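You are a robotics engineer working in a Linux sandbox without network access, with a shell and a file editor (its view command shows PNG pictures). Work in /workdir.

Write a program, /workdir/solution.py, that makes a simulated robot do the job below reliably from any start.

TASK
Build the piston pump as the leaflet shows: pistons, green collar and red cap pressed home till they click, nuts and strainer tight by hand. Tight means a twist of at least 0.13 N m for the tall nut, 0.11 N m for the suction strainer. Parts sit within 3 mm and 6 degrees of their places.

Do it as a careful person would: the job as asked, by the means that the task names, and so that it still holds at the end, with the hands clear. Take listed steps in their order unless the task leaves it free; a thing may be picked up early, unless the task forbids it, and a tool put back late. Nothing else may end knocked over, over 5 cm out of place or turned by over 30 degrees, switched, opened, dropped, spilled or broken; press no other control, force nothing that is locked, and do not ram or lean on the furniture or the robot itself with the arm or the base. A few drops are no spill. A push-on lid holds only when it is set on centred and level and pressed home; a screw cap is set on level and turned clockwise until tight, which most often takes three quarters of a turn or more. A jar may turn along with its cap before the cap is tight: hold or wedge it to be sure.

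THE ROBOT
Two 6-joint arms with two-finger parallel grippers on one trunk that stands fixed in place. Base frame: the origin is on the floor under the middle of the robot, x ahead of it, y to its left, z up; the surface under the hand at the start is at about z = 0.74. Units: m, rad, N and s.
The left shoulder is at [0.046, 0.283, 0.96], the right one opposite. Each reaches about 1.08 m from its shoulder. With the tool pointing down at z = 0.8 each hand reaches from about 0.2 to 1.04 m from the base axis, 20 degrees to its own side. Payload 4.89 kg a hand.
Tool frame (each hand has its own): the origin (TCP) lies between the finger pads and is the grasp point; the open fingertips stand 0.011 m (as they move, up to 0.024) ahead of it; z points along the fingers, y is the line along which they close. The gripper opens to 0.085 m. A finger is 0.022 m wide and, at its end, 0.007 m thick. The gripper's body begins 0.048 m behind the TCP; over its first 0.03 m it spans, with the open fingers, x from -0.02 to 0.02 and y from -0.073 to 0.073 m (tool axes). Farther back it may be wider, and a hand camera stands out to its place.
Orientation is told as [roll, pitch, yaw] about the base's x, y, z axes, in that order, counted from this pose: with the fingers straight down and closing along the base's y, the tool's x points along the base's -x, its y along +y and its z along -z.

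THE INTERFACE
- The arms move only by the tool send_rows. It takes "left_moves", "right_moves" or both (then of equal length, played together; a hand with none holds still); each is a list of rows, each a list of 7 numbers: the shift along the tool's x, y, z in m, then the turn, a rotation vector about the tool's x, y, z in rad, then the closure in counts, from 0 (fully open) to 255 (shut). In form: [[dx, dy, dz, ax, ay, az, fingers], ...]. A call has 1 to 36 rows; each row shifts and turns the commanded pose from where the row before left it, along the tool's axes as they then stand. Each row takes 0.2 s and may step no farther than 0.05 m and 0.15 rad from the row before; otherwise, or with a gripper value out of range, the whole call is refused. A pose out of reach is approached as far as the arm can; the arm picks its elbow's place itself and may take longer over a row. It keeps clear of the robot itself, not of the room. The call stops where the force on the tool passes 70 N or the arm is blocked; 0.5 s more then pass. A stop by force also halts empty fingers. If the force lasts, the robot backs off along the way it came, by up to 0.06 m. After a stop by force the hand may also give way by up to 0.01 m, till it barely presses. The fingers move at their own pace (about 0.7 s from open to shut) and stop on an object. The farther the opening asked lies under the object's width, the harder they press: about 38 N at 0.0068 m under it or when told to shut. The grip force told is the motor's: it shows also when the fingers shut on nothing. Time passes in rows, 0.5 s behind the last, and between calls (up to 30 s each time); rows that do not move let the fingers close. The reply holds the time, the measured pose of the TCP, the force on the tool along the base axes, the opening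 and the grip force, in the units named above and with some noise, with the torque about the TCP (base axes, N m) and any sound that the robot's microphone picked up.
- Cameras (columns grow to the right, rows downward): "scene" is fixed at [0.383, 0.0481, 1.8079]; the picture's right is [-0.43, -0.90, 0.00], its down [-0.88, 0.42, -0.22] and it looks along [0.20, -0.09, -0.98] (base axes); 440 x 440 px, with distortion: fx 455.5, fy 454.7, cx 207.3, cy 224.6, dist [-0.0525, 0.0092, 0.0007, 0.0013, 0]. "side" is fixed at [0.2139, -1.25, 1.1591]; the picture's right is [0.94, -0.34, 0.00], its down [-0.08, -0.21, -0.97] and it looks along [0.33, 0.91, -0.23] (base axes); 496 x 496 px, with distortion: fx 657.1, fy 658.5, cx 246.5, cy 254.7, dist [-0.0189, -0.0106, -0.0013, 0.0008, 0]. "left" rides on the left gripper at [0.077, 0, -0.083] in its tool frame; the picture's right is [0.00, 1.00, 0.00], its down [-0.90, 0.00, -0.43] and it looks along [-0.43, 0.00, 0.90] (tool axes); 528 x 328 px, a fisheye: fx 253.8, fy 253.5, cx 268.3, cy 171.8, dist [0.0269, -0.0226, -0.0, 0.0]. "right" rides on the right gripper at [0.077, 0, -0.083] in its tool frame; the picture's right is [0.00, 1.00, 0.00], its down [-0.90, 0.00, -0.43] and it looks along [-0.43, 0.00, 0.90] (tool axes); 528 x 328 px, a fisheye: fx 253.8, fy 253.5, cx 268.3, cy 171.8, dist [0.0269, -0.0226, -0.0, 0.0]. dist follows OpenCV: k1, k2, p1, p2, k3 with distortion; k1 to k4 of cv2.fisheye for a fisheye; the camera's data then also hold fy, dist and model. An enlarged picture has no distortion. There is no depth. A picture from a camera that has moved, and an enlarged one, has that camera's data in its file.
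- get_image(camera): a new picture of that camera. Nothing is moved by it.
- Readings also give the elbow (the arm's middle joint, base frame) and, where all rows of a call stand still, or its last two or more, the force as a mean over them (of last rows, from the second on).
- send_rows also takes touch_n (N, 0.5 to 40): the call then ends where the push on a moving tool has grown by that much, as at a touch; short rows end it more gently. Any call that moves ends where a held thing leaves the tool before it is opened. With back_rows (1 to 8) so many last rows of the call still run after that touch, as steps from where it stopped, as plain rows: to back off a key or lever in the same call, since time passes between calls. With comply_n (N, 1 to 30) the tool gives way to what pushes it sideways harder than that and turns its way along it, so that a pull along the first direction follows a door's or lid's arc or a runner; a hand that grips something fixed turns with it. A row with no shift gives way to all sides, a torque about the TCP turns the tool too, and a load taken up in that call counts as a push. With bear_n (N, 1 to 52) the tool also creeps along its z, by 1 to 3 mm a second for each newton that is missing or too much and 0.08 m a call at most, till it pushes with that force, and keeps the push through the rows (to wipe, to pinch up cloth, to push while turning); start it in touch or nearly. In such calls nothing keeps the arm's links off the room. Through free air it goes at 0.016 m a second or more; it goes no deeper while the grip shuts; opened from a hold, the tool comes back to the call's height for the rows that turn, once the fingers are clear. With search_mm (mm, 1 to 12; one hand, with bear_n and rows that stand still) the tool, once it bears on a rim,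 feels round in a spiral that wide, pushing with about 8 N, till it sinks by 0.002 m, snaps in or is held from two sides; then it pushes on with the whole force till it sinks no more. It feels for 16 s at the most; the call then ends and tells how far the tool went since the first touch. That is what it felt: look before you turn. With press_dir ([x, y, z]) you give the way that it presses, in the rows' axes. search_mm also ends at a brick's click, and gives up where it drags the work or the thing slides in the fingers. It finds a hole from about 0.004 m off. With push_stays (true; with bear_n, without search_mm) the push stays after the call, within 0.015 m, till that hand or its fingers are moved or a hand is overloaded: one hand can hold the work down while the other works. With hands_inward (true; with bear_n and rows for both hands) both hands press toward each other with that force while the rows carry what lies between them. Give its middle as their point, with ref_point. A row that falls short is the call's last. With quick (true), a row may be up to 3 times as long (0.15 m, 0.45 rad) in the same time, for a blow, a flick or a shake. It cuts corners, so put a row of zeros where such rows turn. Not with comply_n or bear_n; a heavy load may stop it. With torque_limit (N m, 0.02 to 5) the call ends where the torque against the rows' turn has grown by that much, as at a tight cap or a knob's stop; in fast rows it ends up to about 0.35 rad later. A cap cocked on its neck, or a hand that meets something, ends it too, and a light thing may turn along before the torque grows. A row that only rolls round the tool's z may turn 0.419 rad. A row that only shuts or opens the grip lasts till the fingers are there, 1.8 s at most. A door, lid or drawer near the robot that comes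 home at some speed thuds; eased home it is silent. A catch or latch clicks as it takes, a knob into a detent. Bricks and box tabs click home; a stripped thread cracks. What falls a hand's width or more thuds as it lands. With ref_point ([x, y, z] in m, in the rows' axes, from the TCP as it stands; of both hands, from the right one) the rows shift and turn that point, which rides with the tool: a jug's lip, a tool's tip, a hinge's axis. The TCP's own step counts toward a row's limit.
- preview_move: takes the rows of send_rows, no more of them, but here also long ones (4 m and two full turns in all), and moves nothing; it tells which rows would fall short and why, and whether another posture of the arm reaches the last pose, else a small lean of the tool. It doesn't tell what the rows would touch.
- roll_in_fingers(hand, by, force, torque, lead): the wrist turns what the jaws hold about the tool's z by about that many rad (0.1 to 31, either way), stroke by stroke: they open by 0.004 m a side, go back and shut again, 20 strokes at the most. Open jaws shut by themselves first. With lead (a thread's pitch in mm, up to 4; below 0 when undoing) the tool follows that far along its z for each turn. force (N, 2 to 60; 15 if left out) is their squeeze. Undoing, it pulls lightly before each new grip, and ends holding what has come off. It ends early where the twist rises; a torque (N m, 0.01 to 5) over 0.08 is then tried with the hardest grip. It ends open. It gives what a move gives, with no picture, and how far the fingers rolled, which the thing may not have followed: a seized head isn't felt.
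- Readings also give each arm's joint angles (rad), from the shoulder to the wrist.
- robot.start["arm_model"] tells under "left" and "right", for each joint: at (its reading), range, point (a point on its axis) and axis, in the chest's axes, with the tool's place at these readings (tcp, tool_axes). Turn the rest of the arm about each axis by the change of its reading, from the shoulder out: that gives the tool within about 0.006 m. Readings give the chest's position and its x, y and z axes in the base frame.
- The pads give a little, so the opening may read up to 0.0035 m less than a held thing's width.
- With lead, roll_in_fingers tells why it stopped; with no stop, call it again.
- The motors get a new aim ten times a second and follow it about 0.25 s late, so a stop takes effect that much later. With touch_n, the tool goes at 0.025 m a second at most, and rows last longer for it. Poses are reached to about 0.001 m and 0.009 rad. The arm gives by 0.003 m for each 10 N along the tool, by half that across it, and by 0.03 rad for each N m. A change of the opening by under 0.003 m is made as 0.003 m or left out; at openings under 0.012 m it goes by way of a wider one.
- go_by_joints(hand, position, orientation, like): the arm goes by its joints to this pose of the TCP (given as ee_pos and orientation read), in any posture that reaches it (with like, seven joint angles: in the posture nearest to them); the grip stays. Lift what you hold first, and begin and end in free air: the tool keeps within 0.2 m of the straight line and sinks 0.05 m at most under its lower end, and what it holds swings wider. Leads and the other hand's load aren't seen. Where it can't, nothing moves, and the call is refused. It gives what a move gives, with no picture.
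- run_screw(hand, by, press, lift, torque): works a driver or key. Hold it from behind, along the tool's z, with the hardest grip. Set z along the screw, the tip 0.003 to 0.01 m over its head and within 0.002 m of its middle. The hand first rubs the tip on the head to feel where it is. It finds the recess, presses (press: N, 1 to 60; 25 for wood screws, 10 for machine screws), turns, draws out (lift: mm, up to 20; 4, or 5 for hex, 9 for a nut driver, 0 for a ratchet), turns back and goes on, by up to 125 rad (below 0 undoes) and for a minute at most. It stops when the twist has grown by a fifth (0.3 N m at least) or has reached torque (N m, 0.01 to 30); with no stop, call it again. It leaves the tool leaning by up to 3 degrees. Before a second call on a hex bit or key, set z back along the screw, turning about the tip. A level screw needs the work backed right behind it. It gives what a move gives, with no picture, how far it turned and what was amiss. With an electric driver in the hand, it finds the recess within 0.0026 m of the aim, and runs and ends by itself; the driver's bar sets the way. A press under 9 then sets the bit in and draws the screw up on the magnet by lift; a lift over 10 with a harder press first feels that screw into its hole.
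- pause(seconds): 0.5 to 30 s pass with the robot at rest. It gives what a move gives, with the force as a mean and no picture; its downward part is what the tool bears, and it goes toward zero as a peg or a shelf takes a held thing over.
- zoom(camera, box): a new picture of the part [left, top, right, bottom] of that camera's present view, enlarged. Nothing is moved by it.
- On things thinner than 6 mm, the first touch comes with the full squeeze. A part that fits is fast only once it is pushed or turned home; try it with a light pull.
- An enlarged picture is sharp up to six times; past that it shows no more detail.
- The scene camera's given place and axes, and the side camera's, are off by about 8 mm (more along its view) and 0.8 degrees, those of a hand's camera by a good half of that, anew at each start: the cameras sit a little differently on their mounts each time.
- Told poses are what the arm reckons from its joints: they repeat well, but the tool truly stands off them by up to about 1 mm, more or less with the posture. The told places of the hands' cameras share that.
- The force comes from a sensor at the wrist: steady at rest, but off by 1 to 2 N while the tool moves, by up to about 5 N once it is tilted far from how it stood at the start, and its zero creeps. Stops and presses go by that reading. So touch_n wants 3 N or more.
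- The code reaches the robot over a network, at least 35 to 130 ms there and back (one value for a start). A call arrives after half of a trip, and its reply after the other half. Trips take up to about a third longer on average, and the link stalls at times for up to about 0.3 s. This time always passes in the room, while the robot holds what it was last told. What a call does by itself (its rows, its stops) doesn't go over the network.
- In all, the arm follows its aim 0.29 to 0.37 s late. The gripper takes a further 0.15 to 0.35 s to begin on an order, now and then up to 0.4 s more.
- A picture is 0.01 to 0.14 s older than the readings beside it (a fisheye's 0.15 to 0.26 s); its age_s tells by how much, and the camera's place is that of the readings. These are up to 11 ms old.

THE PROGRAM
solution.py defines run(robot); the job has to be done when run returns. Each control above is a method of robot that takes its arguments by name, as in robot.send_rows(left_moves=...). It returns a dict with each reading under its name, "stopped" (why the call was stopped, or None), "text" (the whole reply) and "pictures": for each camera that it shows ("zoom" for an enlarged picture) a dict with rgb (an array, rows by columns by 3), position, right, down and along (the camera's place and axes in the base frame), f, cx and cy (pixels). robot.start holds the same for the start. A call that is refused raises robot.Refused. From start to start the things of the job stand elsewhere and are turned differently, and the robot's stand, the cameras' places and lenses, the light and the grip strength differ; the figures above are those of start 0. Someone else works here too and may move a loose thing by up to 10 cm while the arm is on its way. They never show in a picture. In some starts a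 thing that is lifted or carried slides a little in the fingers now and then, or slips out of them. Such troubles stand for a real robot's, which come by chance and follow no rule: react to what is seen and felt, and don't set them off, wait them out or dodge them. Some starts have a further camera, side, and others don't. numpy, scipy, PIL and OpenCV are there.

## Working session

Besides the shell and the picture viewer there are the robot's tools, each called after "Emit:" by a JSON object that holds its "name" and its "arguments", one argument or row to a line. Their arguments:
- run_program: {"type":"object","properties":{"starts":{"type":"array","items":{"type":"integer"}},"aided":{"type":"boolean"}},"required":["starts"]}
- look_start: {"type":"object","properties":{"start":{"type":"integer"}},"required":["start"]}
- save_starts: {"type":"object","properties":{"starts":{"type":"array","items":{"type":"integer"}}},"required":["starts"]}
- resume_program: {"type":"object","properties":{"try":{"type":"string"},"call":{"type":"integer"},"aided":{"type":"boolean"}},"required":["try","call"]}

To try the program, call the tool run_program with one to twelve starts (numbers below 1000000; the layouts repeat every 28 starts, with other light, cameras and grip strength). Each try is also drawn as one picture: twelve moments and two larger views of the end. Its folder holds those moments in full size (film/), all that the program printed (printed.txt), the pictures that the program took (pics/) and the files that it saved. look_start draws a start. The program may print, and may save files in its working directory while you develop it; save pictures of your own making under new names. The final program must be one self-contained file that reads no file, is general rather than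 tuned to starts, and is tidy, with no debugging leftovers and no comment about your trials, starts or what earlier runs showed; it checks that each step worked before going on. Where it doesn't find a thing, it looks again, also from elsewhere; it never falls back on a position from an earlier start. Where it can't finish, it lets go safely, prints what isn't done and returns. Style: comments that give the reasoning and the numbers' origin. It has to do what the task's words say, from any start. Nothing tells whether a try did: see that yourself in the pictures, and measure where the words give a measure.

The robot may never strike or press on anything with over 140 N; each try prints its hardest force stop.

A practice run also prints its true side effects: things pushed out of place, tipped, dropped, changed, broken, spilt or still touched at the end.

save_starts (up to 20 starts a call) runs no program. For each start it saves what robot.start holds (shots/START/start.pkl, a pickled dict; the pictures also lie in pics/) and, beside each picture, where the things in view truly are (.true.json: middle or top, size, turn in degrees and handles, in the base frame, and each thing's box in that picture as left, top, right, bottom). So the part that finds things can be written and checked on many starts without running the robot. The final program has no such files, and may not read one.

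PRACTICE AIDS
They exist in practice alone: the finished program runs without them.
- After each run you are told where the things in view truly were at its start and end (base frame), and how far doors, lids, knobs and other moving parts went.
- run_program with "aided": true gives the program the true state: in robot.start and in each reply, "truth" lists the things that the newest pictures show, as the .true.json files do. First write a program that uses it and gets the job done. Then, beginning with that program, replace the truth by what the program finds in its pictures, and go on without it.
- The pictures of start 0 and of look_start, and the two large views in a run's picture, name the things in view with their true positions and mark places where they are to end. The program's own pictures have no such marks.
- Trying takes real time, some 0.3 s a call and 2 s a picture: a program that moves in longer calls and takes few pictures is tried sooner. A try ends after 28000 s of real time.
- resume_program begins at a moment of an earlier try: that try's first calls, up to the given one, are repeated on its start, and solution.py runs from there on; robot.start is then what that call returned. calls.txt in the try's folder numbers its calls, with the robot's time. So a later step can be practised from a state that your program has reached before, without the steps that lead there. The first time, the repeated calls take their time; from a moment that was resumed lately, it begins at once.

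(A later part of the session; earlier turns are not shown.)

View /workdir/v/a.png

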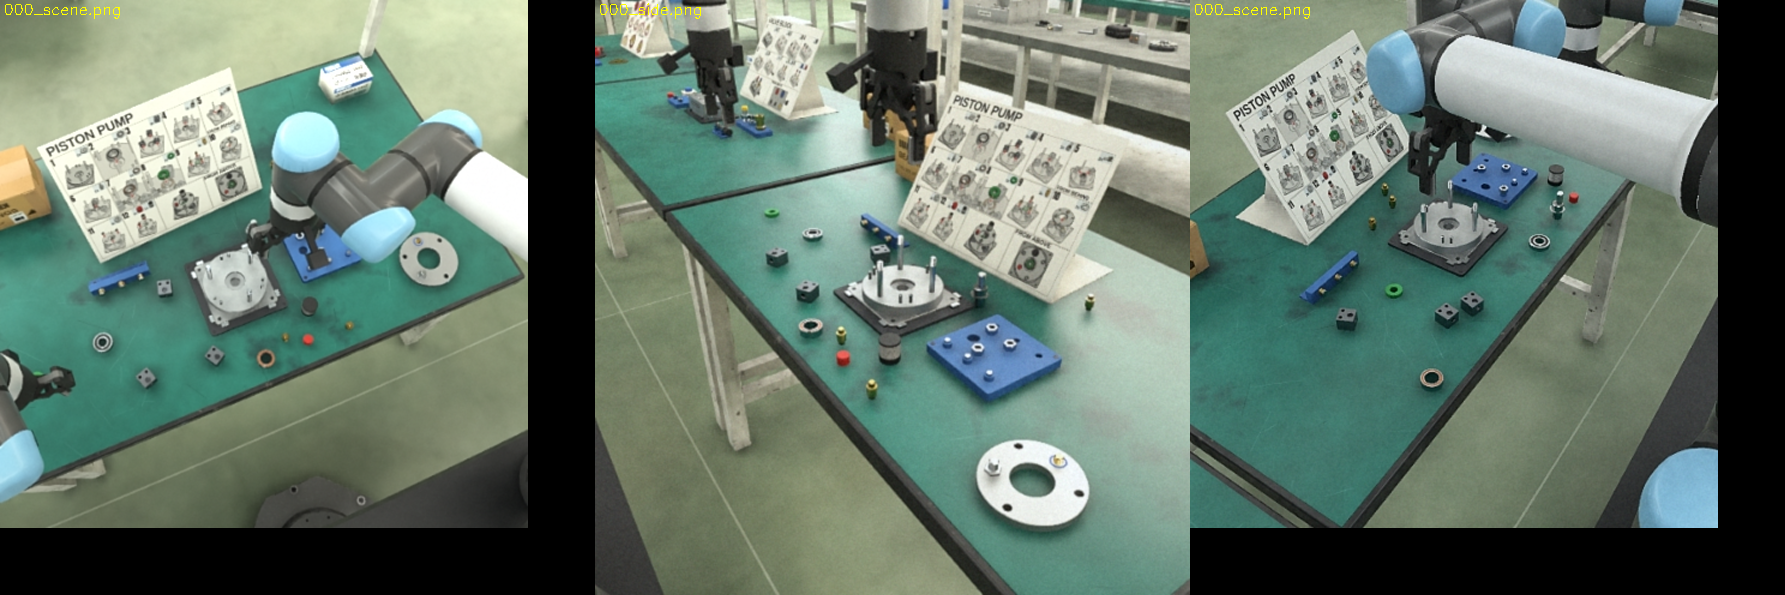

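```bash
cd /workdir && cat src/a_geometry.py src/b_parts.py
```

```text
"""Builds the piston pump in the order of its leaflet.

Each hand camera is first calibrated on the pump's housing. Every part is then found by fitting a
model of its edges to enlarged pictures, picked, measured again between the fingers, put in its place
by feel, and checked there before the next one is fetched.

Lengths are in mm and angles in rad, except at the robot's interface. A pose is a 4 x 4 matrix in the
base frame. The parts' dimensions were measured from pictures taken from several sides.
"""
import cv2
import numpy as np
from scipy.optimize import least_squares
from scipy.spatial import cKDTree
from scipy.spatial.transform import Rotation

DEG = np.pi / 180
UP = np.array([0., 0., 1.])


# ---------------------------------------------------------------------------------------- poses

def pose(at=(0, 0, 0), yaw=0., pitch=0., roll=0.):
    matrix = np.eye(4)
    matrix[:3, :3] = Rotation.from_euler("xyz", [roll, pitch, yaw]).as_matrix()
    matrix[:3, 3] = at
    return matrix


def nudge(six):
    """The pose of a small shift (first three numbers) and turn (last three, a rotation vector)."""
    matrix = np.eye(4)
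    matrix[:3, :3] = cv2.Rodrigues(np.asarray(six[3:], float))[0]
    matrix[:3, 3] = six[:3]
    return matrix


def inverse(frame):
    return np.linalg.inv(frame)


def apply(frame, points):
    return np.asarray(points, float) @ frame[:3, :3].T + frame[:3, 3]


def origin(frame):
    return frame[:3, 3].copy()


def shifted(frame, by):
    return pose(by) @ frame


def yaw_of(frame):
    return np.arctan2(frame[1, 0], frame[0, 0])


def tilt_of(frame):
    return np.arccos(np.clip(frame[2, 2], -1, 1))


def wrap(angle, period=2 * np.pi):
    return (angle + period / 2) % period - period / 2


def polar(radius, angle, z=0.):
    return np.array([radius * np.cos(angle), radius * np.sin(angle), z])


def length(vector):
    return float(np.linalg.norm(vector))


def span(reach, step):
    """Evenly spaced values from -reach to reach, with 0 among them."""
    count = int(round(reach / step))
    return np.arange(-count, count + 1) * step


def grid(reach, step, axes=((1, 0, 0), (0, 1, 0))):
    """Shifts that fill a disc in the plane of two axes."""
    a, b = (v.ravel() for v in np.meshgrid(span(reach, step), span(reach, step)))
    return (np.c_[a, b] @ np.asarray(axes, float))[np.hypot(a, b) <= reach + step / 2]


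# --------------------------------------------------------------------------------------- shapes

class Shape:
    """What a camera can see of a thing: its edges, and the solids that may hide them."""
    SKIN = 0.3                                   # solids are this much thinner than their edges
    RAY = np.geomspace(0.7, 130, 30)             # where a line of sight is tested for solids

    def __init__(self, spacing=2.):
        self.spacing = spacing
        self.points, self.tangents = np.zeros((0, 3)), np.zeros((0, 3))
        self.walls, self.solids = [], []

    def _add(self, points, tangents):
        self.points = np.vstack([self.points, points])
        self.tangents = np.vstack([self.tangents, tangents])
        return self

    def _segment(self, a, b):
        a, b = np.asarray(a, float), np.asarray(b, float)
        count = max(2, int(length(b - a) / self.spacing))
        share = (np.arange(count)[:, None] + 0.5) / count
        return a + (b - a) * share, np.tile((b - a) / length(b - a), (count, 1))

    def line(self, a, b):
        return self._add(*self._segment(a, b))

    def circle(self, radius, z, at=(0, 0), frame=np.eye(4), flutes=0, depth=0.):
        a = np.linspace(0, 2 * np.pi, max(14, int(2 * np.pi * radius / self.spacing)), endpoint=False)
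        points, ahead = (np.c_[at[0] + r * np.cos(b), at[1] + r * np.sin(b), np.full(len(a), z)]
                         for b in (a, a + 1e-4) for r in [radius * (1 - depth * np.sin(flutes * b / 2) ** 2)])
        tangents = (ahead - points) / np.linalg.norm(ahead - points, axis=1)[:, None]
        return self._add(apply(frame, points), tangents @ frame[:3, :3].T)

    def arcs(self, *circles):
        """The upper parts of circles (radius, z) round a thing that lies with its x down."""
        for radius, z in circles:
            angles = np.pi + span(0.8, self.spacing / radius)
            self._add([polar(radius, angle, z) for angle in angles], [polar(1, angle + np.pi / 2) for angle in angles])
        return self

    def flanks(self, *stretches):
        """Outlines (radius, from z, to z) round the z axis."""
        self.walls += [(np.zeros(2), *stretch) for stretch in stretches]
        return self

    def polygon(self, corners, z, rounding=0.):
        """The sides of a polygon, without their ends where the corners are rounded."""
        corners = np.c_[corners, np.full(len(corners), z)]
        for a, b in zip(corners, np.roll(corners, -1, axis=0)):
            trim = (b - a) / length(b - a) * rounding
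            self.line(a + trim, b - trim)
        return self

    def drum(self, profile, at=(0, 0), bore=0., outline=True):
        """A turned solid; the profile is a list of (radius, z), rising."""
        radii, heights = np.array(profile, float).T

        def inside(p):
            r = np.hypot(p[..., 0] - at[0], p[..., 1] - at[1])
            return ((p[..., 2] > heights[0] + self.SKIN) & (p[..., 2] < heights[-1] - self.SKIN)
                    & (r < np.interp(p[..., 2], heights, radii) - self.SKIN) & (r >= bore + self.SKIN * (bore > 0)))
        self.solids.append(inside)
        if outline:
            self.walls += [(np.array(at, float), r0, z0 + 0.5, z1 - 0.5)
                           for (r0, z0), (r1, z1) in zip(profile, profile[1:]) if r0 == r1 and z1 - z0 > 3]
        return self

    def prism(self, corners, z0, z1):
        """A convex upright solid; the corners run anticlockwise."""
        corners = np.asarray(corners, float)
        sides = np.roll(corners, -1, axis=0) - corners
        normals = np.c_[sides[:, 1], -sides[:, 0]] / np.linalg.norm(sides, axis=1)[:, None]
        limits = (normals * corners).sum(axis=1) - self.SKIN
        self.solids.append(lambda p: (p[..., 2] > z0 + self.SKIN) & (p[..., 2] < z1 - self.SKIN)
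                           & (p[..., :2] @ normals.T < limits).all(axis=-1))
        return self

    def contains(self, points):
        return np.any([inside(points) for inside in self.solids], axis=0)

    def seen(self, frame, view, others=()):
        """The edges that the view can show when the thing stands at frame: points and tangents in the
        thing's own axes. others lists the (shape, pose) of things that may be in the way."""
        eye = apply(inverse(frame), view.eye)
        parts = [(self.points, self.tangents)]
        for at, radius, z0, z1 in self.walls:
            dx, dy = eye[:2] - at
            if np.hypot(dx, dy) > 2 * radius:
                half = np.arccos(radius / np.hypot(dx, dy))
                for angle in np.arctan2(dy, dx) + np.array([-half, half]):
                    parts.append(self._segment(polar(radius, angle, z0) + [*at, 0], polar(radius, angle, z1) + [*at, 0]))
        points, tangents = (np.vstack(column) for column in zip(*parts))
        sight = (eye - points) / np.linalg.norm(eye - points, axis=1)[:, None]
        rays = points[:, None] + sight[:, None] * self.RAY[:, None]
        hidden = self.contains(rays).any(axis=1) | (np.abs((sight * tangents).sum(axis=1)) > 0.97)
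        for shape, where in [*others, *view.fingers]:
            hidden |= shape.contains(apply(inverse(where) @ frame, rays)).any(axis=1)
        shown = ~hidden & view.holds(apply(frame, points))
        return points[shown], tangents[shown]


def rectangle(x0, x1, y0, y1):
    return [(x0, y0), (x1, y0), (x1, y1), (x0, y1)]


def hexagon(across_flats, at=(0, 0)):
    return [polar(across_flats / np.sqrt(3), k * 60 * DEG)[:2] + at for k in range(6)]


def tip_depth(opening):
    """How far the fingertips stand ahead of the TCP: they swing on 57.5 mm links whose pivots lie
    5.7 mm outside the pads of the shut gripper; 11 mm when open, 24.5 mm at the most."""
    return np.sqrt(57.5 ** 2 - (opening / 2 - 5.7) ** 2) - 33.0


def finger_shape(opening):
    """The fingers in the hand's axes (x ahead, z up): pads, their backs, and the links above them."""
    shape, tip = Shape(), -tip_depth(opening)
    for side in (-1, 1):
        for half_width, inner, outer, z0, z1 in ((11.8, -0.4, 8.5, tip - 0.8, tip + 40), (9, 0, 15, tip + 8, tip + 45),
                                                 (21, -1.5, 45, tip + 36, 90)):
            y0, y1 = sorted([side * (opening / 2 + inner), side * (opening / 2 + outer)])
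            shape.prism(rectangle(-half_width, half_width, y0, y1), z0, z1)
    return shape


# --------------------------------------------------------------- the fixtures, and the pump's plan
# The housing's axes: origin on the bench under its middle, x towards the element of the leaflet's step 4.

DECK = 34.                                       # the housing's top, over the bench
SEAT = 27.                                       # the floor of the main bearing's seat
STUD_CIRCLE, STUD_TOP = 55., 99.
STUD_ANGLES = np.array([60, -60, 192]) * DEG     # uneven, so that the ring fits one way only
ELEMENT_ANGLES = np.array([0, 120, -120]) * DEG
DOWEL_CIRCLE, DOWEL_SPACING = 59.5, 17.


def housing_shape():
    shape = Shape(spacing=4.)
    shape.polygon(rectangle(-91, 91, -91, 91), 7.3, rounding=12).prism(rectangle(-91, 91, -91, 91), 0, 7.3)
    shape.prism(rectangle(-72, 72, -72, 72), 7, 15.2)
    for x, y in rectangle(-62, 62, -62, 62):
        shape.circle(4.1, 15.2, (x, y))
    shape.circle(70, DECK).drum([(71, 15), (71, DECK - 1), (70, DECK)], bore=21.2, outline=False)
    shape.circle(22.15, DECK).circle(11.15, SEAT - 0.7)
    for angle in STUD_ANGLES:
        at = polar(STUD_CIRCLE, angle)[:2]
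        shape.drum([(4.87, DECK + 8), (4.87, STUD_TOP - 18), (5, STUD_TOP)], at).circle(4.2, STUD_TOP, at)
    for angle in ELEMENT_ANGLES:
        for side in (-1, 1):
            at = apply(pose(yaw=angle), [DOWEL_CIRCLE, side * DOWEL_SPACING / 2, 0])[:2]
            shape.drum([(2.96, DECK + 2), (2.96, DECK + 15)], at).circle(2, DECK + 16, at)
    return shape


HOUSING = housing_shape()


# ------------------------------------------------------------------------------ the loose parts
# A part's axes: origin in the middle of its foot, z up as it sits in the pump.

def loop(radius, z, count=12):
    return np.array([polar(radius, k * 2 * np.pi / count, z) for k in range(count)])


def crest(*stretches):
    """Points along the upper side of a part that lies with its x down; each stretch is (radius, from z, to z)."""
    return np.array([polar(radius, np.pi + angle, z) for radius, z0, z1 in stretches
                     for angle in span(0.3, 0.3) for z in np.linspace(z0, z1, 6)])


def lying(height, dip=0., roll=0., period=2 * np.pi):
    """The rest of a part on its side, x down: its foot's middle so high, its top lower by so many degrees."""
    return pose((0, 0, height), pitch=(90 + dip) * DEG) @ pose(yaw=roll * DEG), period


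class Look:
    """What a part shows from above: edges, and patches, the (points, colours) that tell it from things of a
    like outline. Where flanks mirror the mat, only the share clarity of the usual edges shows."""

    def __init__(self, shape, patches, clarity=1.):
        self.shape, self.patches, self.clarity = shape, patches, clarity


class Kind:
    """A sort of part. period is the turn after which it looks the same (0 if it is round); paint lists its
    patches when it stands, side is its Look when it lies. rests lists the (pose, period) in which it may have
    been laid out, falls those it takes only by mishap; from the first rest it is ready to be fitted."""

    def __init__(self, name, count, radius, height, shape, paint, period=0., side=None, rests=(), falls=()):
        self.name, self.count, self.radius, self.height = name, count, radius, height
        self.shape, self.period, self.top, self.side = shape, period, Look(shape, paint), side
        self.rests, self.falls = [(np.eye(4), period)] * bool(paint) + list(rests), list(falls)
        self.middle = np.array([0, 0, height / 2])
        self.colours = " ".join(colours for look in (self.top, side) if look for _, colours in look.patches[:1])

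    def look(self, frame):
        return self.side if self.side and tilt_of(frame) > 60 * DEG else self.top


def element_shape():
    """x points away from the pump's middle: the port is near the inner face, which has the bore."""
    shape = Shape().prism(rectangle(-15.9, 15.9, -15, 15), 0, 25.2).prism(rectangle(-15.1, 15.1, -14.2, 14.2), 0, 26)
    shape.polygon(rectangle(-15.9, 15.9, -15, 15), 25.2, rounding=2.5)
    shape.polygon(rectangle(-15.1, 15.1, -14.2, 14.2), 26, rounding=2.5)
    shape.spacing = 1.
    shape.circle(6.2, 26, PORT).circle(5.2, 0, frame=pose(BORE, pitch=90 * DEG))
    for side in (-1, 1):
        shape.circle(3.6, 26, (DOWELS_AT, side * DOWEL_SPACING / 2)).circle(3.25, 25.6, (DOWELS_AT, side * DOWEL_SPACING / 2))
    return shape


def camshaft_shape():
    """x points to the cam's high side."""
    cam = (THROW, 0)
    shape = Shape(1.5).drum([(10, 0), (10, 22)], outline=False).drum([(15.5, 22), (15.5, 24)], cam).circle(15.5, 24, cam)
    shape.drum([(12.4, 24), (12.4, 36.8), (11.2, 38)], cam).circle(11.2, 38, cam).circle(12.4, 36.8, cam)
    return shape.drum([(7, 38), (7, 62.8), (5.8, 64)]).circle(5.8, 64).circle(7, 62.8)


def ring_shape():
    """x points to the brass nipple."""
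    shape = Shape(4.).drum([(66, 0), (66, 12)], bore=27, outline=False).circle(65.6, 12).circle(27.2, 12)
    shape.spacing = 1.2                          # the small features alone tell how it is turned
    for angle in STUD_ANGLES:
        shape.circle(5.6, 12, polar(STUD_CIRCLE, angle))
    shape.drum([(5.9, 12), (5.9, 20), (4.7, NIPPLE[2])], NIPPLE[:2]).circle(4.7, NIPPLE[2], NIPPLE).circle(11, 12, NIPPLE)
    shape.drum([(10.5, 12), (10.5, 16.6), (6, 16.7), (6, 28), (4.8, OUTLET[2])], OUTLET[:2], outline=False)
    return shape.circle(4.8, OUTLET[2], OUTLET)


def nut_shape():
    shape = Shape(1.).prism(hexagon(16.9), 0, 10.7).drum([(8.5, 0), (8.5, 10.7), (7.65, 12)], bore=5.5, outline=False)
    return shape.polygon(hexagon(15.3), 12, 1).polygon(hexagon(16.9), 10.7, 1).circle(5.8, 12).circle(5.35, 11)


def nut_side():
    shape = nut_shape().polygon(hexagon(16.9), 1.3, 1)
    for x, y in hexagon(16.9):
        shape.line((x, y, 2), (x, y, 10))
    return Look(shape, [(apply(pose(yaw=-30 * DEG), crest((8.45, 2.5, 9.5))), "grey dark")], 0.7)


def piston_shape():
    """z runs from the head's face to the tip of the stem, of whose 8 mm only the middle 6.8 shine."""
    shape = Shape(0.8).drum([(7, 0), (7, 2.7), (6.3, 2.8), (6.3, 12), (3.4, 12.1), (3.4, 26)], outline=False).circle(7, 0)
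    return shape.arcs((7, 2.7), (6.5, 4), (6.5, 6.5), (6.5, 9), (6.5, 11.3), (4, 25.3)).flanks((3.4, 14, 24.5), (6.4, 1, 11))


def tube_shape():
    shape = Shape(1.).drum([(4, 0), (5, 1), (5, 8), (7.5, 8.01), (7.5, 22), (5, 22.01), (5, 29), (4, 30)])
    for radius, z in ((4, 0), (5, 3.2), (5, 4.8), (7.5, 8)):      # end, O-ring and shoulder; both ends are alike
        shape.circle(radius, z).circle(radius, 30 - z)
    return shape


def cap_shape():
    return Shape(1.5).drum([(10, 0), (10, 14), (9, 15)]).circle(10, 14).circle(10, 0)


def strainer_shape():
    shape = Shape().drum([(16.7, 0), (16.7, 33.8), (17, 33.9), (17, 36.8), (16.2, 37.5)])
    return shape.circle(17, 36.8).circle(16.4, 12).circle(16.7, 0)


def tray_shape():
    """Its three pegs stand along the side at -x."""
    shape = Shape(3.).polygon(rectangle(-75, 75, -73, 73), TRAY_TOP, rounding=3).prism(rectangle(-75, 75, -73, 73), 0, TRAY_TOP)
    for y in (-48, 0, 48):
        shape.circle(7.5, PEG_SHOULDER, (-52, y)).circle(4.2, PEG_TOP, (-52, y)).circle(5.2, TRAY_TOP, (48, y))
    return shape.circle(10.3, TRAY_TOP, (-4, 42))


def bearing_shape(radius, height, edges):
    shape = Shape().drum([(radius, 0), (radius, height - 0.7), (edges[0], height)], bore=edges[-1], outline=False)
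    for edge in edges:
        shape.circle(edge, height)
    return shape


PORT, BORE, DOWELS_AT = np.array([-6.9, 0, 26]), np.array([-15.9, 0, 14]), 8.6      # on an element
THROW = 2.                                       # the cam's middle lies this far off the shaft's
NIPPLE, OUTLET = np.array([47, 0, 21.1]), np.array([-27.8, 38.1, 29.1])      # their tops, on the ring
TRAY_TOP, PEG_SHOULDER, PEG_TOP, RACK_TOP = 16., 24., 30., 27.7
RACK_SLOTS = [pose((-20.2, y, 16.8), pitch=87 * DEG) for y in (-46, 0, 46)]  # the pistons droop by 3 degrees

MAIN_BEARING = Kind("main bearing", 1, 21, 12, bearing_shape(21, 12, (20.2, 17.9, 12.3, 10)),
                    [(loop(15, 12), "dark"), (loop(19.1, 12), "grey")])
CAM_BEARING = Kind("cam bearing", 1, 19, 14, bearing_shape(19, 14, (18.5, 17.1, 13.8, 12.5)), [(loop(15.4, 14), "orange")])
ELEMENT = Kind("pump element", 3, 21, 26, element_shape(), [(loop(11.5, 26)[[0, 3, 4, 8, 9]], "grey")], 2 * np.pi)
CAMSHAFT = Kind("camshaft", 1, 17.5, 64, camshaft_shape(), [(loop(3, 64), "grey")], 2 * np.pi, falls=[lying(23, 14.7)],
                side=Look(camshaft_shape().drum([(10, 1), (10, 22)]).circle(10, 1.2).circle(15.5, 22, (THROW, 0)),
                          [(crest(stretch), "grey dark") for stretch in ((10, 3, 19), (10.4, 26, 36), (7, 45, 61))], 0.65))
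COLLAR = Kind("green collar", 1, 17, 8,
              Shape(1.1).drum([(16.5, 0), (16.5, 8)], bore=7, outline=False)
              .circle(16.5, 8, flutes=20, depth=0.03).circle(7.3, 7.2, flutes=20, depth=0.03), [(loop(12, 8), "green")], 18 * DEG)
TUBE = Kind("transfer tube", 3, 7.5, 30, tube_shape(), [(loop(2, 30, 6), "brass")], rests=[lying(7.5, period=np.pi)],
            side=Look(tube_shape(), [(crest(stretch), "brass") for stretch in ((7.5, 9, 21), (5, 1, 7), (5, 23, 29))], 0.65))
RING = Kind("collector ring", 1, 66, 29, ring_shape(), [(loop(32, 12), "grey")], 2 * np.pi)
NUT = Kind("tall nut", 3, 10, 12, nut_shape(), [(loop(6.8, 12), "grey")], 60 * DEG, nut_side(), falls=[lying(8.45, roll=30)],
           rests=[(pose((0, 0, PEG_SHOULDER - TRAY_TOP)), 60 * DEG)]
           + [(pose((0, 0, 5), pitch=35 * DEG) @ pose(yaw=turn), 2 * np.pi) for turn in (0, 30 * DEG)])
CAP = Kind("red cap", 1, 10, 15, cap_shape(), [(loop(5, 15), "red")], falls=[lying(10)],
           side=Look(cap_shape(), [(crest((10, 2, 13)), "red")]))
STRAINER = Kind("suction strainer", 1, 17, 37.5, strainer_shape(), [(loop(10, 37.5), "dark")], falls=[lying(16.7)],
                side=Look(strainer_shape(), [(crest((16.7, 3, 35)), "dark grey")], 0.8))
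PISTON = Kind("sprung piston", 3, 7, 26, piston_shape(), [], rests=[lying(7, 1)],
              side=Look(piston_shape(), [(crest((6.3, 4, 11)), "brass"), (crest((4, 16, 24)), "grey dark")], 0.65))
BAR = rectangle(-8, 8, -68.2, 68.2)              # the rack's x runs into its holes
RACK = Kind("piston rack", 1, 70, RACK_TOP, Shape(3.).prism(BAR, 0, RACK_TOP).polygon(BAR, RACK_TOP),
            [(np.array([(0, y, RACK_TOP) for y in span(60, 10)]), "blue")], np.pi)
TRAY = Kind("nuts' tray", 1, 75, TRAY_TOP, tray_shape(), [(loop(35, TRAY_TOP), "blue")], 2 * np.pi)
KINDS = [TRAY, RACK, MAIN_BEARING, ELEMENT, PISTON, CAMSHAFT, CAM_BEARING, COLLAR, TUBE, RING, NUT, CAP, STRAINER]
```

```bash
cd /workdir && cat src/c_vision.py src/d_finding.py
```

```text
# --------------------------------------------------------------------------------------- vision

def camera_of(picture):
    frame = pose(np.array(picture["position"]) * 1000)
    frame[:3, :3] = Rotation.from_matrix(np.array([picture["right"], picture["down"], picture["along"]]).T).as_matrix()
    return frame


class View:
    """An enlarged (so undistorted) picture of a hand camera."""

    def __init__(self, picture, hand_pose, opening, mount_error, white, housing):
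        self.rgb = picture["rgb"].astype(np.float32)
        self.smooth = cv2.GaussianBlur(self.rgb, (0, 0), 0.8)
        self.f, self.centre = picture["f"], np.array([picture["cx"], picture["cy"]])
        self.told = camera_of(picture)
        self.hand_pose, self.white, self.housing = hand_pose, white, housing
        self.fingers = [(finger_shape(opening), hand_pose)]
        self.fields = {}
        self.correct(mount_error)

    def correct(self, mount_error):
        self.camera = self.told @ mount_error
        self.eye = origin(self.camera)

    def project(self, points):
        q = (points - self.eye) @ self.camera[:3, :3]
        return self.centre + self.f * q[..., :2] / np.maximum(q[..., 2:], 1)

    def project_edges(self, points, tangents):
        """The edges' pixels and their normals in the picture."""
        pixels = self.project(points)
        along = self.project(points + 0.1 * tangents) - pixels
        return pixels, np.c_[along[:, 1], -along[:, 0]] / np.linalg.norm(along, axis=1)[:, None]

    def holds(self, points, margin=4):
        pixels = self.project(points)
        return ((pixels > margin) & (pixels < np.array(self.rgb.shape[1::-1]) - 1 - margin)).all(axis=-1)

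    def on_level(self, pixels, z):
        """The points at height z that these pixels show."""
        rays = np.append((pixels - self.centre) / self.f, np.ones_like(pixels[..., :1]), axis=-1) @ self.camera[:3, :3].T
        return self.eye + rays * (z - self.eye[2]) / rays[..., 2:]

    def pixel_size(self, point):
        return length(point - self.eye) / self.f

    @property
    def scale(self):
        """The size of a pixel on the bench, in the picture's middle."""
        return self.pixel_size(self.on_level(np.array(self.rgb.shape[1::-1]) / 2, self.housing[2, 3]))

    def colours(self, points):
        """White-balanced colours at these points; NaN outside the picture."""
        pixels = self.project(points).astype(np.float32).reshape(-1, points.shape[-2], 2)
        found = cv2.remap(self.smooth, pixels, None, cv2.INTER_LINEAR, borderValue=(np.nan,) * 3)
        return found.reshape(points.shape) / self.white

    def tint(self, colours):
        """1 where the picture has one of these colours, else 0."""
        if "names" not in self.fields:
            self.fields["names"] = colour_names(self.smooth / self.white)
        if colours not in self.fields:
            self.fields[colours] = np.isin(self.fields["names"], colours.split()).astype(np.float32)
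        return self.fields[colours]

    def sample(self, field, points, shifts):
        """A field's values at the points: one row for each of the shifts that they are moved by."""
        base = ((points - self.eye) @ self.camera[:3, :3]).astype(np.float32)
        moves = (shifts @ self.camera[:3, :3]).astype(np.float32)
        f, cx, cy, rows = *np.float32([self.f, *self.centre]), []
        for first in range(0, len(moves), 4000):
            x, y, z = (moves[first:first + 4000, k, None] + base[:, k] for k in range(3))
            rows.append(cv2.remap(field, x / z * f + cx, y / z * f + cy, cv2.INTER_LINEAR).reshape(len(x), -1))
        return np.vstack(rows)

    def painted(self, frame, patches, shifts=np.zeros((1, 3))):
        """For each shift, the share of a part's telling points that have their colour."""
        return np.min([self.sample(self.tint(colours), apply(frame, points), shifts).mean(axis=1) for points, colours in patches], axis=0)

    def field(self, blur):
        """Edge direction at each pixel as (cos, sin) of twice its angle, of length 1 at a clear edge and
        0 in smooth shading. It depends neither on the brightness nor on which side is the brighter."""
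        blur = max(round(blur * 4) / 4, 0.5)
        if blur not in self.fields:
            image = cv2.GaussianBlur(self.rgb, (0, 0), max(0.7, 0.6 * blur))
            gx, gy = (cv2.Sobel(image, cv2.CV_32F, *d, scale=1 / 8) for d in ((1, 0), (0, 1)))
            xx, yy, xy = ((a * b).sum(axis=2) for a, b in ((gx, gx), (gy, gy), (gx, gy)))
            faint = (8 / max(1.3, blur)) ** 2            # a step of some 15 grey levels counts half
            field = np.dstack([xx - yy, 2 * xy]) / (xx + yy + faint)[..., None]
            self.fields[blur] = cv2.GaussianBlur(field, (0, 0), 0.4 * blur)
        return self.fields[blur]

    def edges_near(self, points, tangents, reach):
        """For each model edge, the picture's clearest edge within reach pixels across it: its pixel, the
        normal, and a weight that is 0 where there is none."""
        pixels, normals = self.project_edges(points, tangents)
        steps = span(reach + 1, 0.5)
        across = pixels[:, None] + normals[:, None] * steps[:, None]
        along = normals[:, None, ::-1] * [-1, 1]
        profile = sum(cv2.remap(self.smooth, (across + k * along).astype(np.float32), None, cv2.INTER_CUBIC,
                                borderMode=cv2.BORDER_REPLICATE) for k in (-1, 0, 1)) / 3
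        slope = np.linalg.norm(profile[:, 2:] - profile[:, :-2], axis=2)
        before, peak, after, steps = slope[:, :-2], slope[:, 1:-1], slope[:, 2:], steps[2:-2]
        merit = np.where((peak >= before) & (peak > after), np.sqrt(peak) * np.exp(-(steps / reach) ** 2), 0)
        best = np.arange(len(points)), merit.argmax(axis=1)
        a, b, c = before[best], peak[best], after[best]
        offset = steps[best[1]] + np.clip(0.25 * (a - c) / np.minimum(a - 2 * b + c, -1e-6), -0.25, 0.25)
        return pixels + normals * offset[:, None], normals, (merit[best] > 0) * np.clip((b - 3) / 12, 0, 1)


def scan(view, shape, frames, shifts, step, others=(), patches=(), most=120):
    """Tries the shape at each of the frames, moved by each of the shifts (step apart). Returns for each frame
    the best (score, pose), best first; the score is 1 if the picture shows every edge and the patches' colours."""
    field = view.field(step / view.pixel_size(origin(frames[0])))
    results = []
    for frame in frames:
        points, tangents = shape.seen(frame, view, others)
        if len(points) < 12:
            continue
        some = np.linspace(0, len(points) - 1, min(most, len(points))).astype(int)
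        points = apply(frame, points[some])
        _, n = view.project_edges(points, tangents[some] @ frame[:3, :3].T)
        wanted = np.c_[n[:, 0] ** 2 - n[:, 1] ** 2, 2 * n[:, 0] * n[:, 1]].astype(np.float32).ravel()
        scores = view.sample(field, points, shifts) @ wanted / len(points)
        if patches:
            scores *= np.minimum(view.painted(frame, patches, shifts) / 0.7, 1)
        results.append((float(scores.max()), shifted(frame, shifts[scores.argmax()])))
    return sorted(results, key=lambda result: -result[0])


def agreement(view, shape, frame, others=()):
    """The score of scan for this one pose."""
    results = scan(view, shape, [frame], np.zeros((1, 3)), 1.5 * view.pixel_size(origin(frame)), others)
    return results[0][0] if results else 0.


def adjust(views, shape, place, leeway, reaches, others=()):
    """Least squares on the edges. place(x, view) gives the shape's pose for the unknowns x (and may
    correct the view); leeway is how far each unknown is expected from 0, in its own unit. Returns x and
    the share of the model's edges that the pictures show within a pixel."""
    leeway = np.maximum(leeway, 1e-5)
    x = np.zeros(len(leeway))
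    for reach in reaches:
        matches = []
        for view in views:
            frame = place(x, view)
            points, tangents = shape.seen(frame, view, others)
            if len(points):
                matches.append((view, points, *view.edges_near(apply(frame, points), tangents @ frame[:3, :3].T, reach)))
        if not matches:
            return x, 0.

        def misfit(trial):
            return np.concatenate([((view.project(apply(place(trial, view), points)) - pixels) * normals).sum(axis=1)
                                   for view, points, pixels, normals, _ in matches])
        clear = np.concatenate([match[4] for match in matches])
        error = misfit(x)
        slopes = np.array([misfit(x + 1e-3 * unit) - error for unit in np.diag(leeway)]).T / 1e-3
        step = np.zeros(len(x))
        for _ in range(6):
            weight = clear / (1 + ((error + slopes @ step) / (0.35 * reach)) ** 2) ** 2
            # Neighbouring edge points err together, so that about 25 of them count as one measurement.
            normal = slopes.T @ (slopes * weight[:, None]) + 25 * np.eye(len(x))
            step = -np.linalg.solve(normal, slopes.T @ (weight * error) + 25 * x / leeway)
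        x = x + step * leeway
    return x, float(np.mean((np.abs(misfit(x)) < 1) & (clear > 0.15)))


def refine(view, shape, frame, leeway, axes=np.eye(4), pivot=(0, 0, 0), others=()):
    """Fits one thing in one view. leeway is for shifts along and turns about the given axes; the turns
    are about the pivot, a point of the thing. Returns the share of edges found, and the pose."""
    about = axes.copy()
    about[:3, 3] = apply(frame, pivot)
    rest = inverse(about) @ frame
    start = float(np.clip(0.7 / view.pixel_size(origin(frame)), 2, 5))
    x, share = adjust([view], shape, lambda x, _: about @ nudge(x) @ rest, leeway,
                      (start, start, (start + 2) / 2, 2, 2, 2), others)
    return share, about @ nudge(x) @ rest


# ------------------------------------------------------------------------------- finding things

# Hues as (log red/green, log green/blue), with the housing's deck taken as white.
HUES = {"grey": (0, 0), "red": (1.4, 0.05), "orange": (0.55, 0.57), "brass": (0.15, 0.5), "green": (-0.85, 0.6),
        "mat": (-0.45, 0.12), "blue": (-0.45, -0.45)}
COLOURS = np.array([*HUES, "dark"])
# Of a fit's quality: true ones reach 0.7 to 0.98, chance ones about 0.5; a faint one is worth a closer look.
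FAINT, LIKELY, SURE = 0.35, 0.58, 0.8


def colour_names(colours):
    logs = np.log(np.nan_to_num(colours) + 0.04)
    hues = logs[..., :2] - logs[..., 1:]
    nearest = np.argmin([((hues - hue) ** 2).sum(axis=-1) for hue in HUES.values()], axis=0)
    return COLOURS[np.where((nearest == 0) & (colours[..., 1] < 0.5), -1, nearest)]


class Thing:
    """A part that has been seen. It rests on a surface so high over the bench; rack is what holds it, if any."""

    def __init__(self, kind, frame, quality=1., level=0., rack=None):
        self.kind, self.frame, self.quality, self.level, self.rack = kind, frame, quality, level, rack

    @property
    def middle(self):
        return apply(self.frame, self.kind.middle)

    @property
    def outline(self):
        return apply(self.frame, self.kind.look(self.frame).shape.points)

    @property
    def askew(self):
        return abs(tilt_of(self.frame) - tilt_of(self.kind.rests[0][0])) > 15 * DEG

    def overlaps(self, other):
        if (self.kind is TRAY) != (other.kind is TRAY):
            return False
        for rack, part in ((self, other), (other, self)):
            if rack.kind is RACK and part.kind is not RACK:
                x, y, _ = apply(inverse(rack.frame), part.middle)
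                return -22 < x < 10 and abs(y) < 70
        return length((self.middle - other.middle)[:2]) < 0.75 * (self.kind.radius + other.kind.radius)


def best_fit(view, kind, results, leeway, axes=np.eye(4), others=()):
    """Refines the results of a scan, and returns the best as a Thing; None if none looks like the part."""
    found = []
    for score, frame in results:
        look = kind.look(frame)
        if score > 0.25 * look.clarity:
            share, frame = refine(view, look.shape, frame, leeway, axes, kind.middle, others)
            if view.painted(frame, look.patches) >= 0.5:
                found.append(Thing(kind, frame, (share + agreement(view, look.shape, frame, others)) / 2 / look.clarity))
    return max(found, key=lambda thing: thing.quality, default=None)


def locate(view, kind, near, level, reach, fallen=True, others=()):
    """The best match for a part that rests within reach of a point, on a surface so high; or None."""
    spot = np.r_[near[:2], view.housing[2, 3] + level]
    step = max(1., 1.5 * view.pixel_size(spot), kind.radius / 30)
    shifts, found = grid(reach, step), []
    for rest, period in kind.rests + kind.falls * fallen:
        rest, look = shifted(rest, -apply(rest, kind.middle) * [1, 1, 0]), kind.look(rest)
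        arm = np.linalg.norm(apply(rest, look.shape.points)[:, :2], axis=1).max()
        turns = np.arange(-period / 2, period / 2, np.clip(2.2 * step / arm, 4 * DEG, 20 * DEG)) if period else [0]
        leeway = [2, 2, 0.3, 0, 0, 0.2 * (period > 0)]
        if 0 < tilt_of(rest) < 60 * DEG:         # it leans on something, at no set angle
            leeway = [2, 2, 1, 0.15, 0.15, 0.3]
        results = scan(view, look.shape, [pose(spot, turn) @ rest for turn in turns], shifts, step, others, look.patches)
        thing = best_fit(view, kind, results[:5], leeway, others=others)
        if thing and view.holds(apply(thing.frame, kind.shape.points), 0).mean() > 0.9:
            found.append(Thing(kind, thing.frame, thing.quality, level))
    # The allowance for a dim look must not let a chance fit win over a clear one.
    return max(found, key=lambda thing: thing.quality * kind.look(thing.frame).clarity, default=None)


def slid(view, kind, held):
    """The pose of a part in the hand, if it is seen to have slid down the pads or swung between them since it
    was held so; else None. One picture tells little along its line of sight, so no other shift is looked for."""
    hand, middle = view.hand_pose, apply(held, kind.middle)
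    play = grid(1.2, 0.6) @ hand[:3, :3].T
    swung = [hand @ pose(middle, pitch=pitch) @ pose(-middle) @ held for pitch in span(21 * DEG, 3 * DEG)]
    down = np.array([(x, y, -z) for x in span(0.5, 0.5) for y in span(1.2, 0.6) for z in np.arange(0, 12, 0.7)])
    kept, moved = scan(view, kind.shape, [hand @ held], play, 0.7), scan(view, kind.shape, swung, down @ hand[:3, :3].T, 0.7)
    # By chance the wider search gains up to 0.05; a slide of 3 mm costs the old pose 0.13 or more.
    return inverse(hand) @ moved[0][1] if kept and moved[0][0] > max(kept[0][0] + 0.12, 0.45) else None


def blobs(view, mask, level):
    """The patches of a mask that lie wholly in the picture: (mask, middle pixel, half size in mm, area)."""
    mask = cv2.morphologyEx(mask.astype(np.uint8), cv2.MORPH_OPEN, np.ones((2, 2)))
    count, labels, stats, _ = cv2.connectedComponentsWithStats(cv2.morphologyEx(mask, cv2.MORPH_CLOSE, np.ones((3, 3))))
    for label, (left, top, width, height, area) in enumerate(stats[1:], 1):
        centre = np.array([left + (width - 1) / 2, top + (height - 1) / 2])
        scale = view.pixel_size(view.on_level(centre, level))
        if area * scale ** 2 > 40 and min(left, top, mask.shape[1] - left - width, mask.shape[0] - top - height) > 0:
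            yield labels == label, centre, max(width, height) * scale / 2, area * scale ** 2


def things_in(view, kinds, known, fallen):
    """The matches for these kinds of parts in a picture, apart from the known things, each given by points on it."""
    bench, blue, mask = view.housing[2, 3], view.tint("blue"), np.uint8(view.tint("blue mat") == 0)
    # No part is 60 mm wide both ways. What is, is the leaflet or the bench beyond the mat, which a part may touch.
    size = 2 * int(30 / view.scale) + 1
    taken = cv2.morphologyEx(mask, cv2.MORPH_OPEN, np.ones((size, size)))
    for points in known:
        cv2.fillConvexPoly(taken, cv2.convexHull(view.project(points).round().astype(np.int32)), 1)
    mask[cv2.dilate(taken, np.ones((3, 3))) > 0] = 0
    found = []
    for blob, centre, size, area in blobs(view, mask, bench):
        around = cv2.dilate(blob.astype(np.uint8), np.ones((9, 9))).astype(bool) & ~blob
        level = TRAY_TOP * (blue[around].mean() > 0.6)
        for kind in sorted([kind for kind in kinds if kind not in (RACK, TRAY)], key=lambda kind: abs(size - kind.radius)):
            amount = area * view.tint(kind.colours)[blob].mean()
            if 0.6 * kind.radius < size < 110 and amount > 0.4 * kind.radius ** 2:
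                spot = view.on_level(centre, bench + level + 0.6 * kind.height)
                found.append(locate(view, kind, spot, level, max(size - kind.radius, 0) + 7, fallen))
                if found[-1] and found[-1].quality > SURE and size < 1.4 * kind.radius:
                    break                        # this part is all there is to the patch
    for _, centre, size, area in blobs(view, blue, bench):
        kind = RACK if area < 12000 else TRAY                     # they cover some 6000 and 23000 square mm
        if kind in kinds and 50 < size < 130:
            found.append(locate(view, kind, view.on_level(centre, bench + 15), 0, 20))
    return [thing for thing in found if thing]


def wide_patches(view, mask):
    """Points on the bench, 3 mm or so apart, that lie in a mask with 25 mm of it on all sides."""
    size = 2 * int(25 / view.scale) + 1
    mask = cv2.medianBlur(mask.astype(np.uint8), 7)               # scratches and specks don't count
    rows, columns = np.nonzero(cv2.erode(mask, np.ones((size, size)), borderValue=0)[::4, ::4])
    return view.on_level(4. * np.c_[columns, rows], view.housing[2, 3])


def distinct(things):
    """Of things that claim the same place, the one that fits best."""
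    kept = []
    for thing in sorted(things, key=lambda thing: -thing.quality):
        if not any(thing.overlaps(other) for other in kept):
            kept.append(thing)
    return kept


def find_housing(view, bench):
    """Its rim first, then its turn. None if it is not in the picture."""
    rim = Shape(4.).circle(70.5, DECK).circle(22, DECK).circle(11.15, SEAT - 0.7).drum([(71, 15), (71, DECK - 1)], bore=21, outline=False)
    middle = view.on_level(np.array(view.rgb.shape[1::-1]) / 2, bench)
    score, frame = scan(view, rim, [pose(middle)], grid(300, 2.5), 2.5)[0]
    turned = scan(view, HOUSING, [frame @ pose(yaw=yaw) for yaw in span(np.pi, 4 * DEG)], grid(6, 2), 2, most=300)
    return turned[0][1] if score > 0.5 and turned[0][0] > 0.35 else None


def calibrate(views, housing):
    """The error of a camera's mount and the housing's pose, such that all views of it agree; with the
    share of its edges that they then show."""
    def place(x, view):
        view.correct(nudge(x[:6]))
        return shifted(housing, x[6:9]) @ pose(yaw=x[9])

    def misfit(x):
        return np.concatenate([(view.project(apply(place(x * leeway, view), marks)) - pixels).ravel()
                               for view, pixels in zip(views, seen)] + [3 * x])
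    marks, seen, leeway = HOUSING.points[::10], [], np.array([5, 5, 8, 0.01, 0.01, 0.01, 20, 20, 20, 0.05])
    for view in views:                           # each view by itself gives a first answer
        frames = [shifted(housing, UP * dz) @ pose(yaw=yaw) for dz in span(15, 3) for yaw in span(3 * DEG, 1.5 * DEG)]
        frame = scan(view, HOUSING, frames, grid(24, 1.5), 1.5, most=250)[0][1]
        seen.append(view.project(apply(refine(view, HOUSING, frame, [3, 3, 3, 0.02, 0.02, 0.02])[1], marks)))
    first = least_squares(misfit, np.zeros(10), loss="soft_l1").x * leeway
    x, share = adjust(views, HOUSING, lambda x, view: place(first + x, view), leeway, (3, 2, 2, 2))
    return nudge((first + x)[:6]), place(first + x, views[0]), share
```

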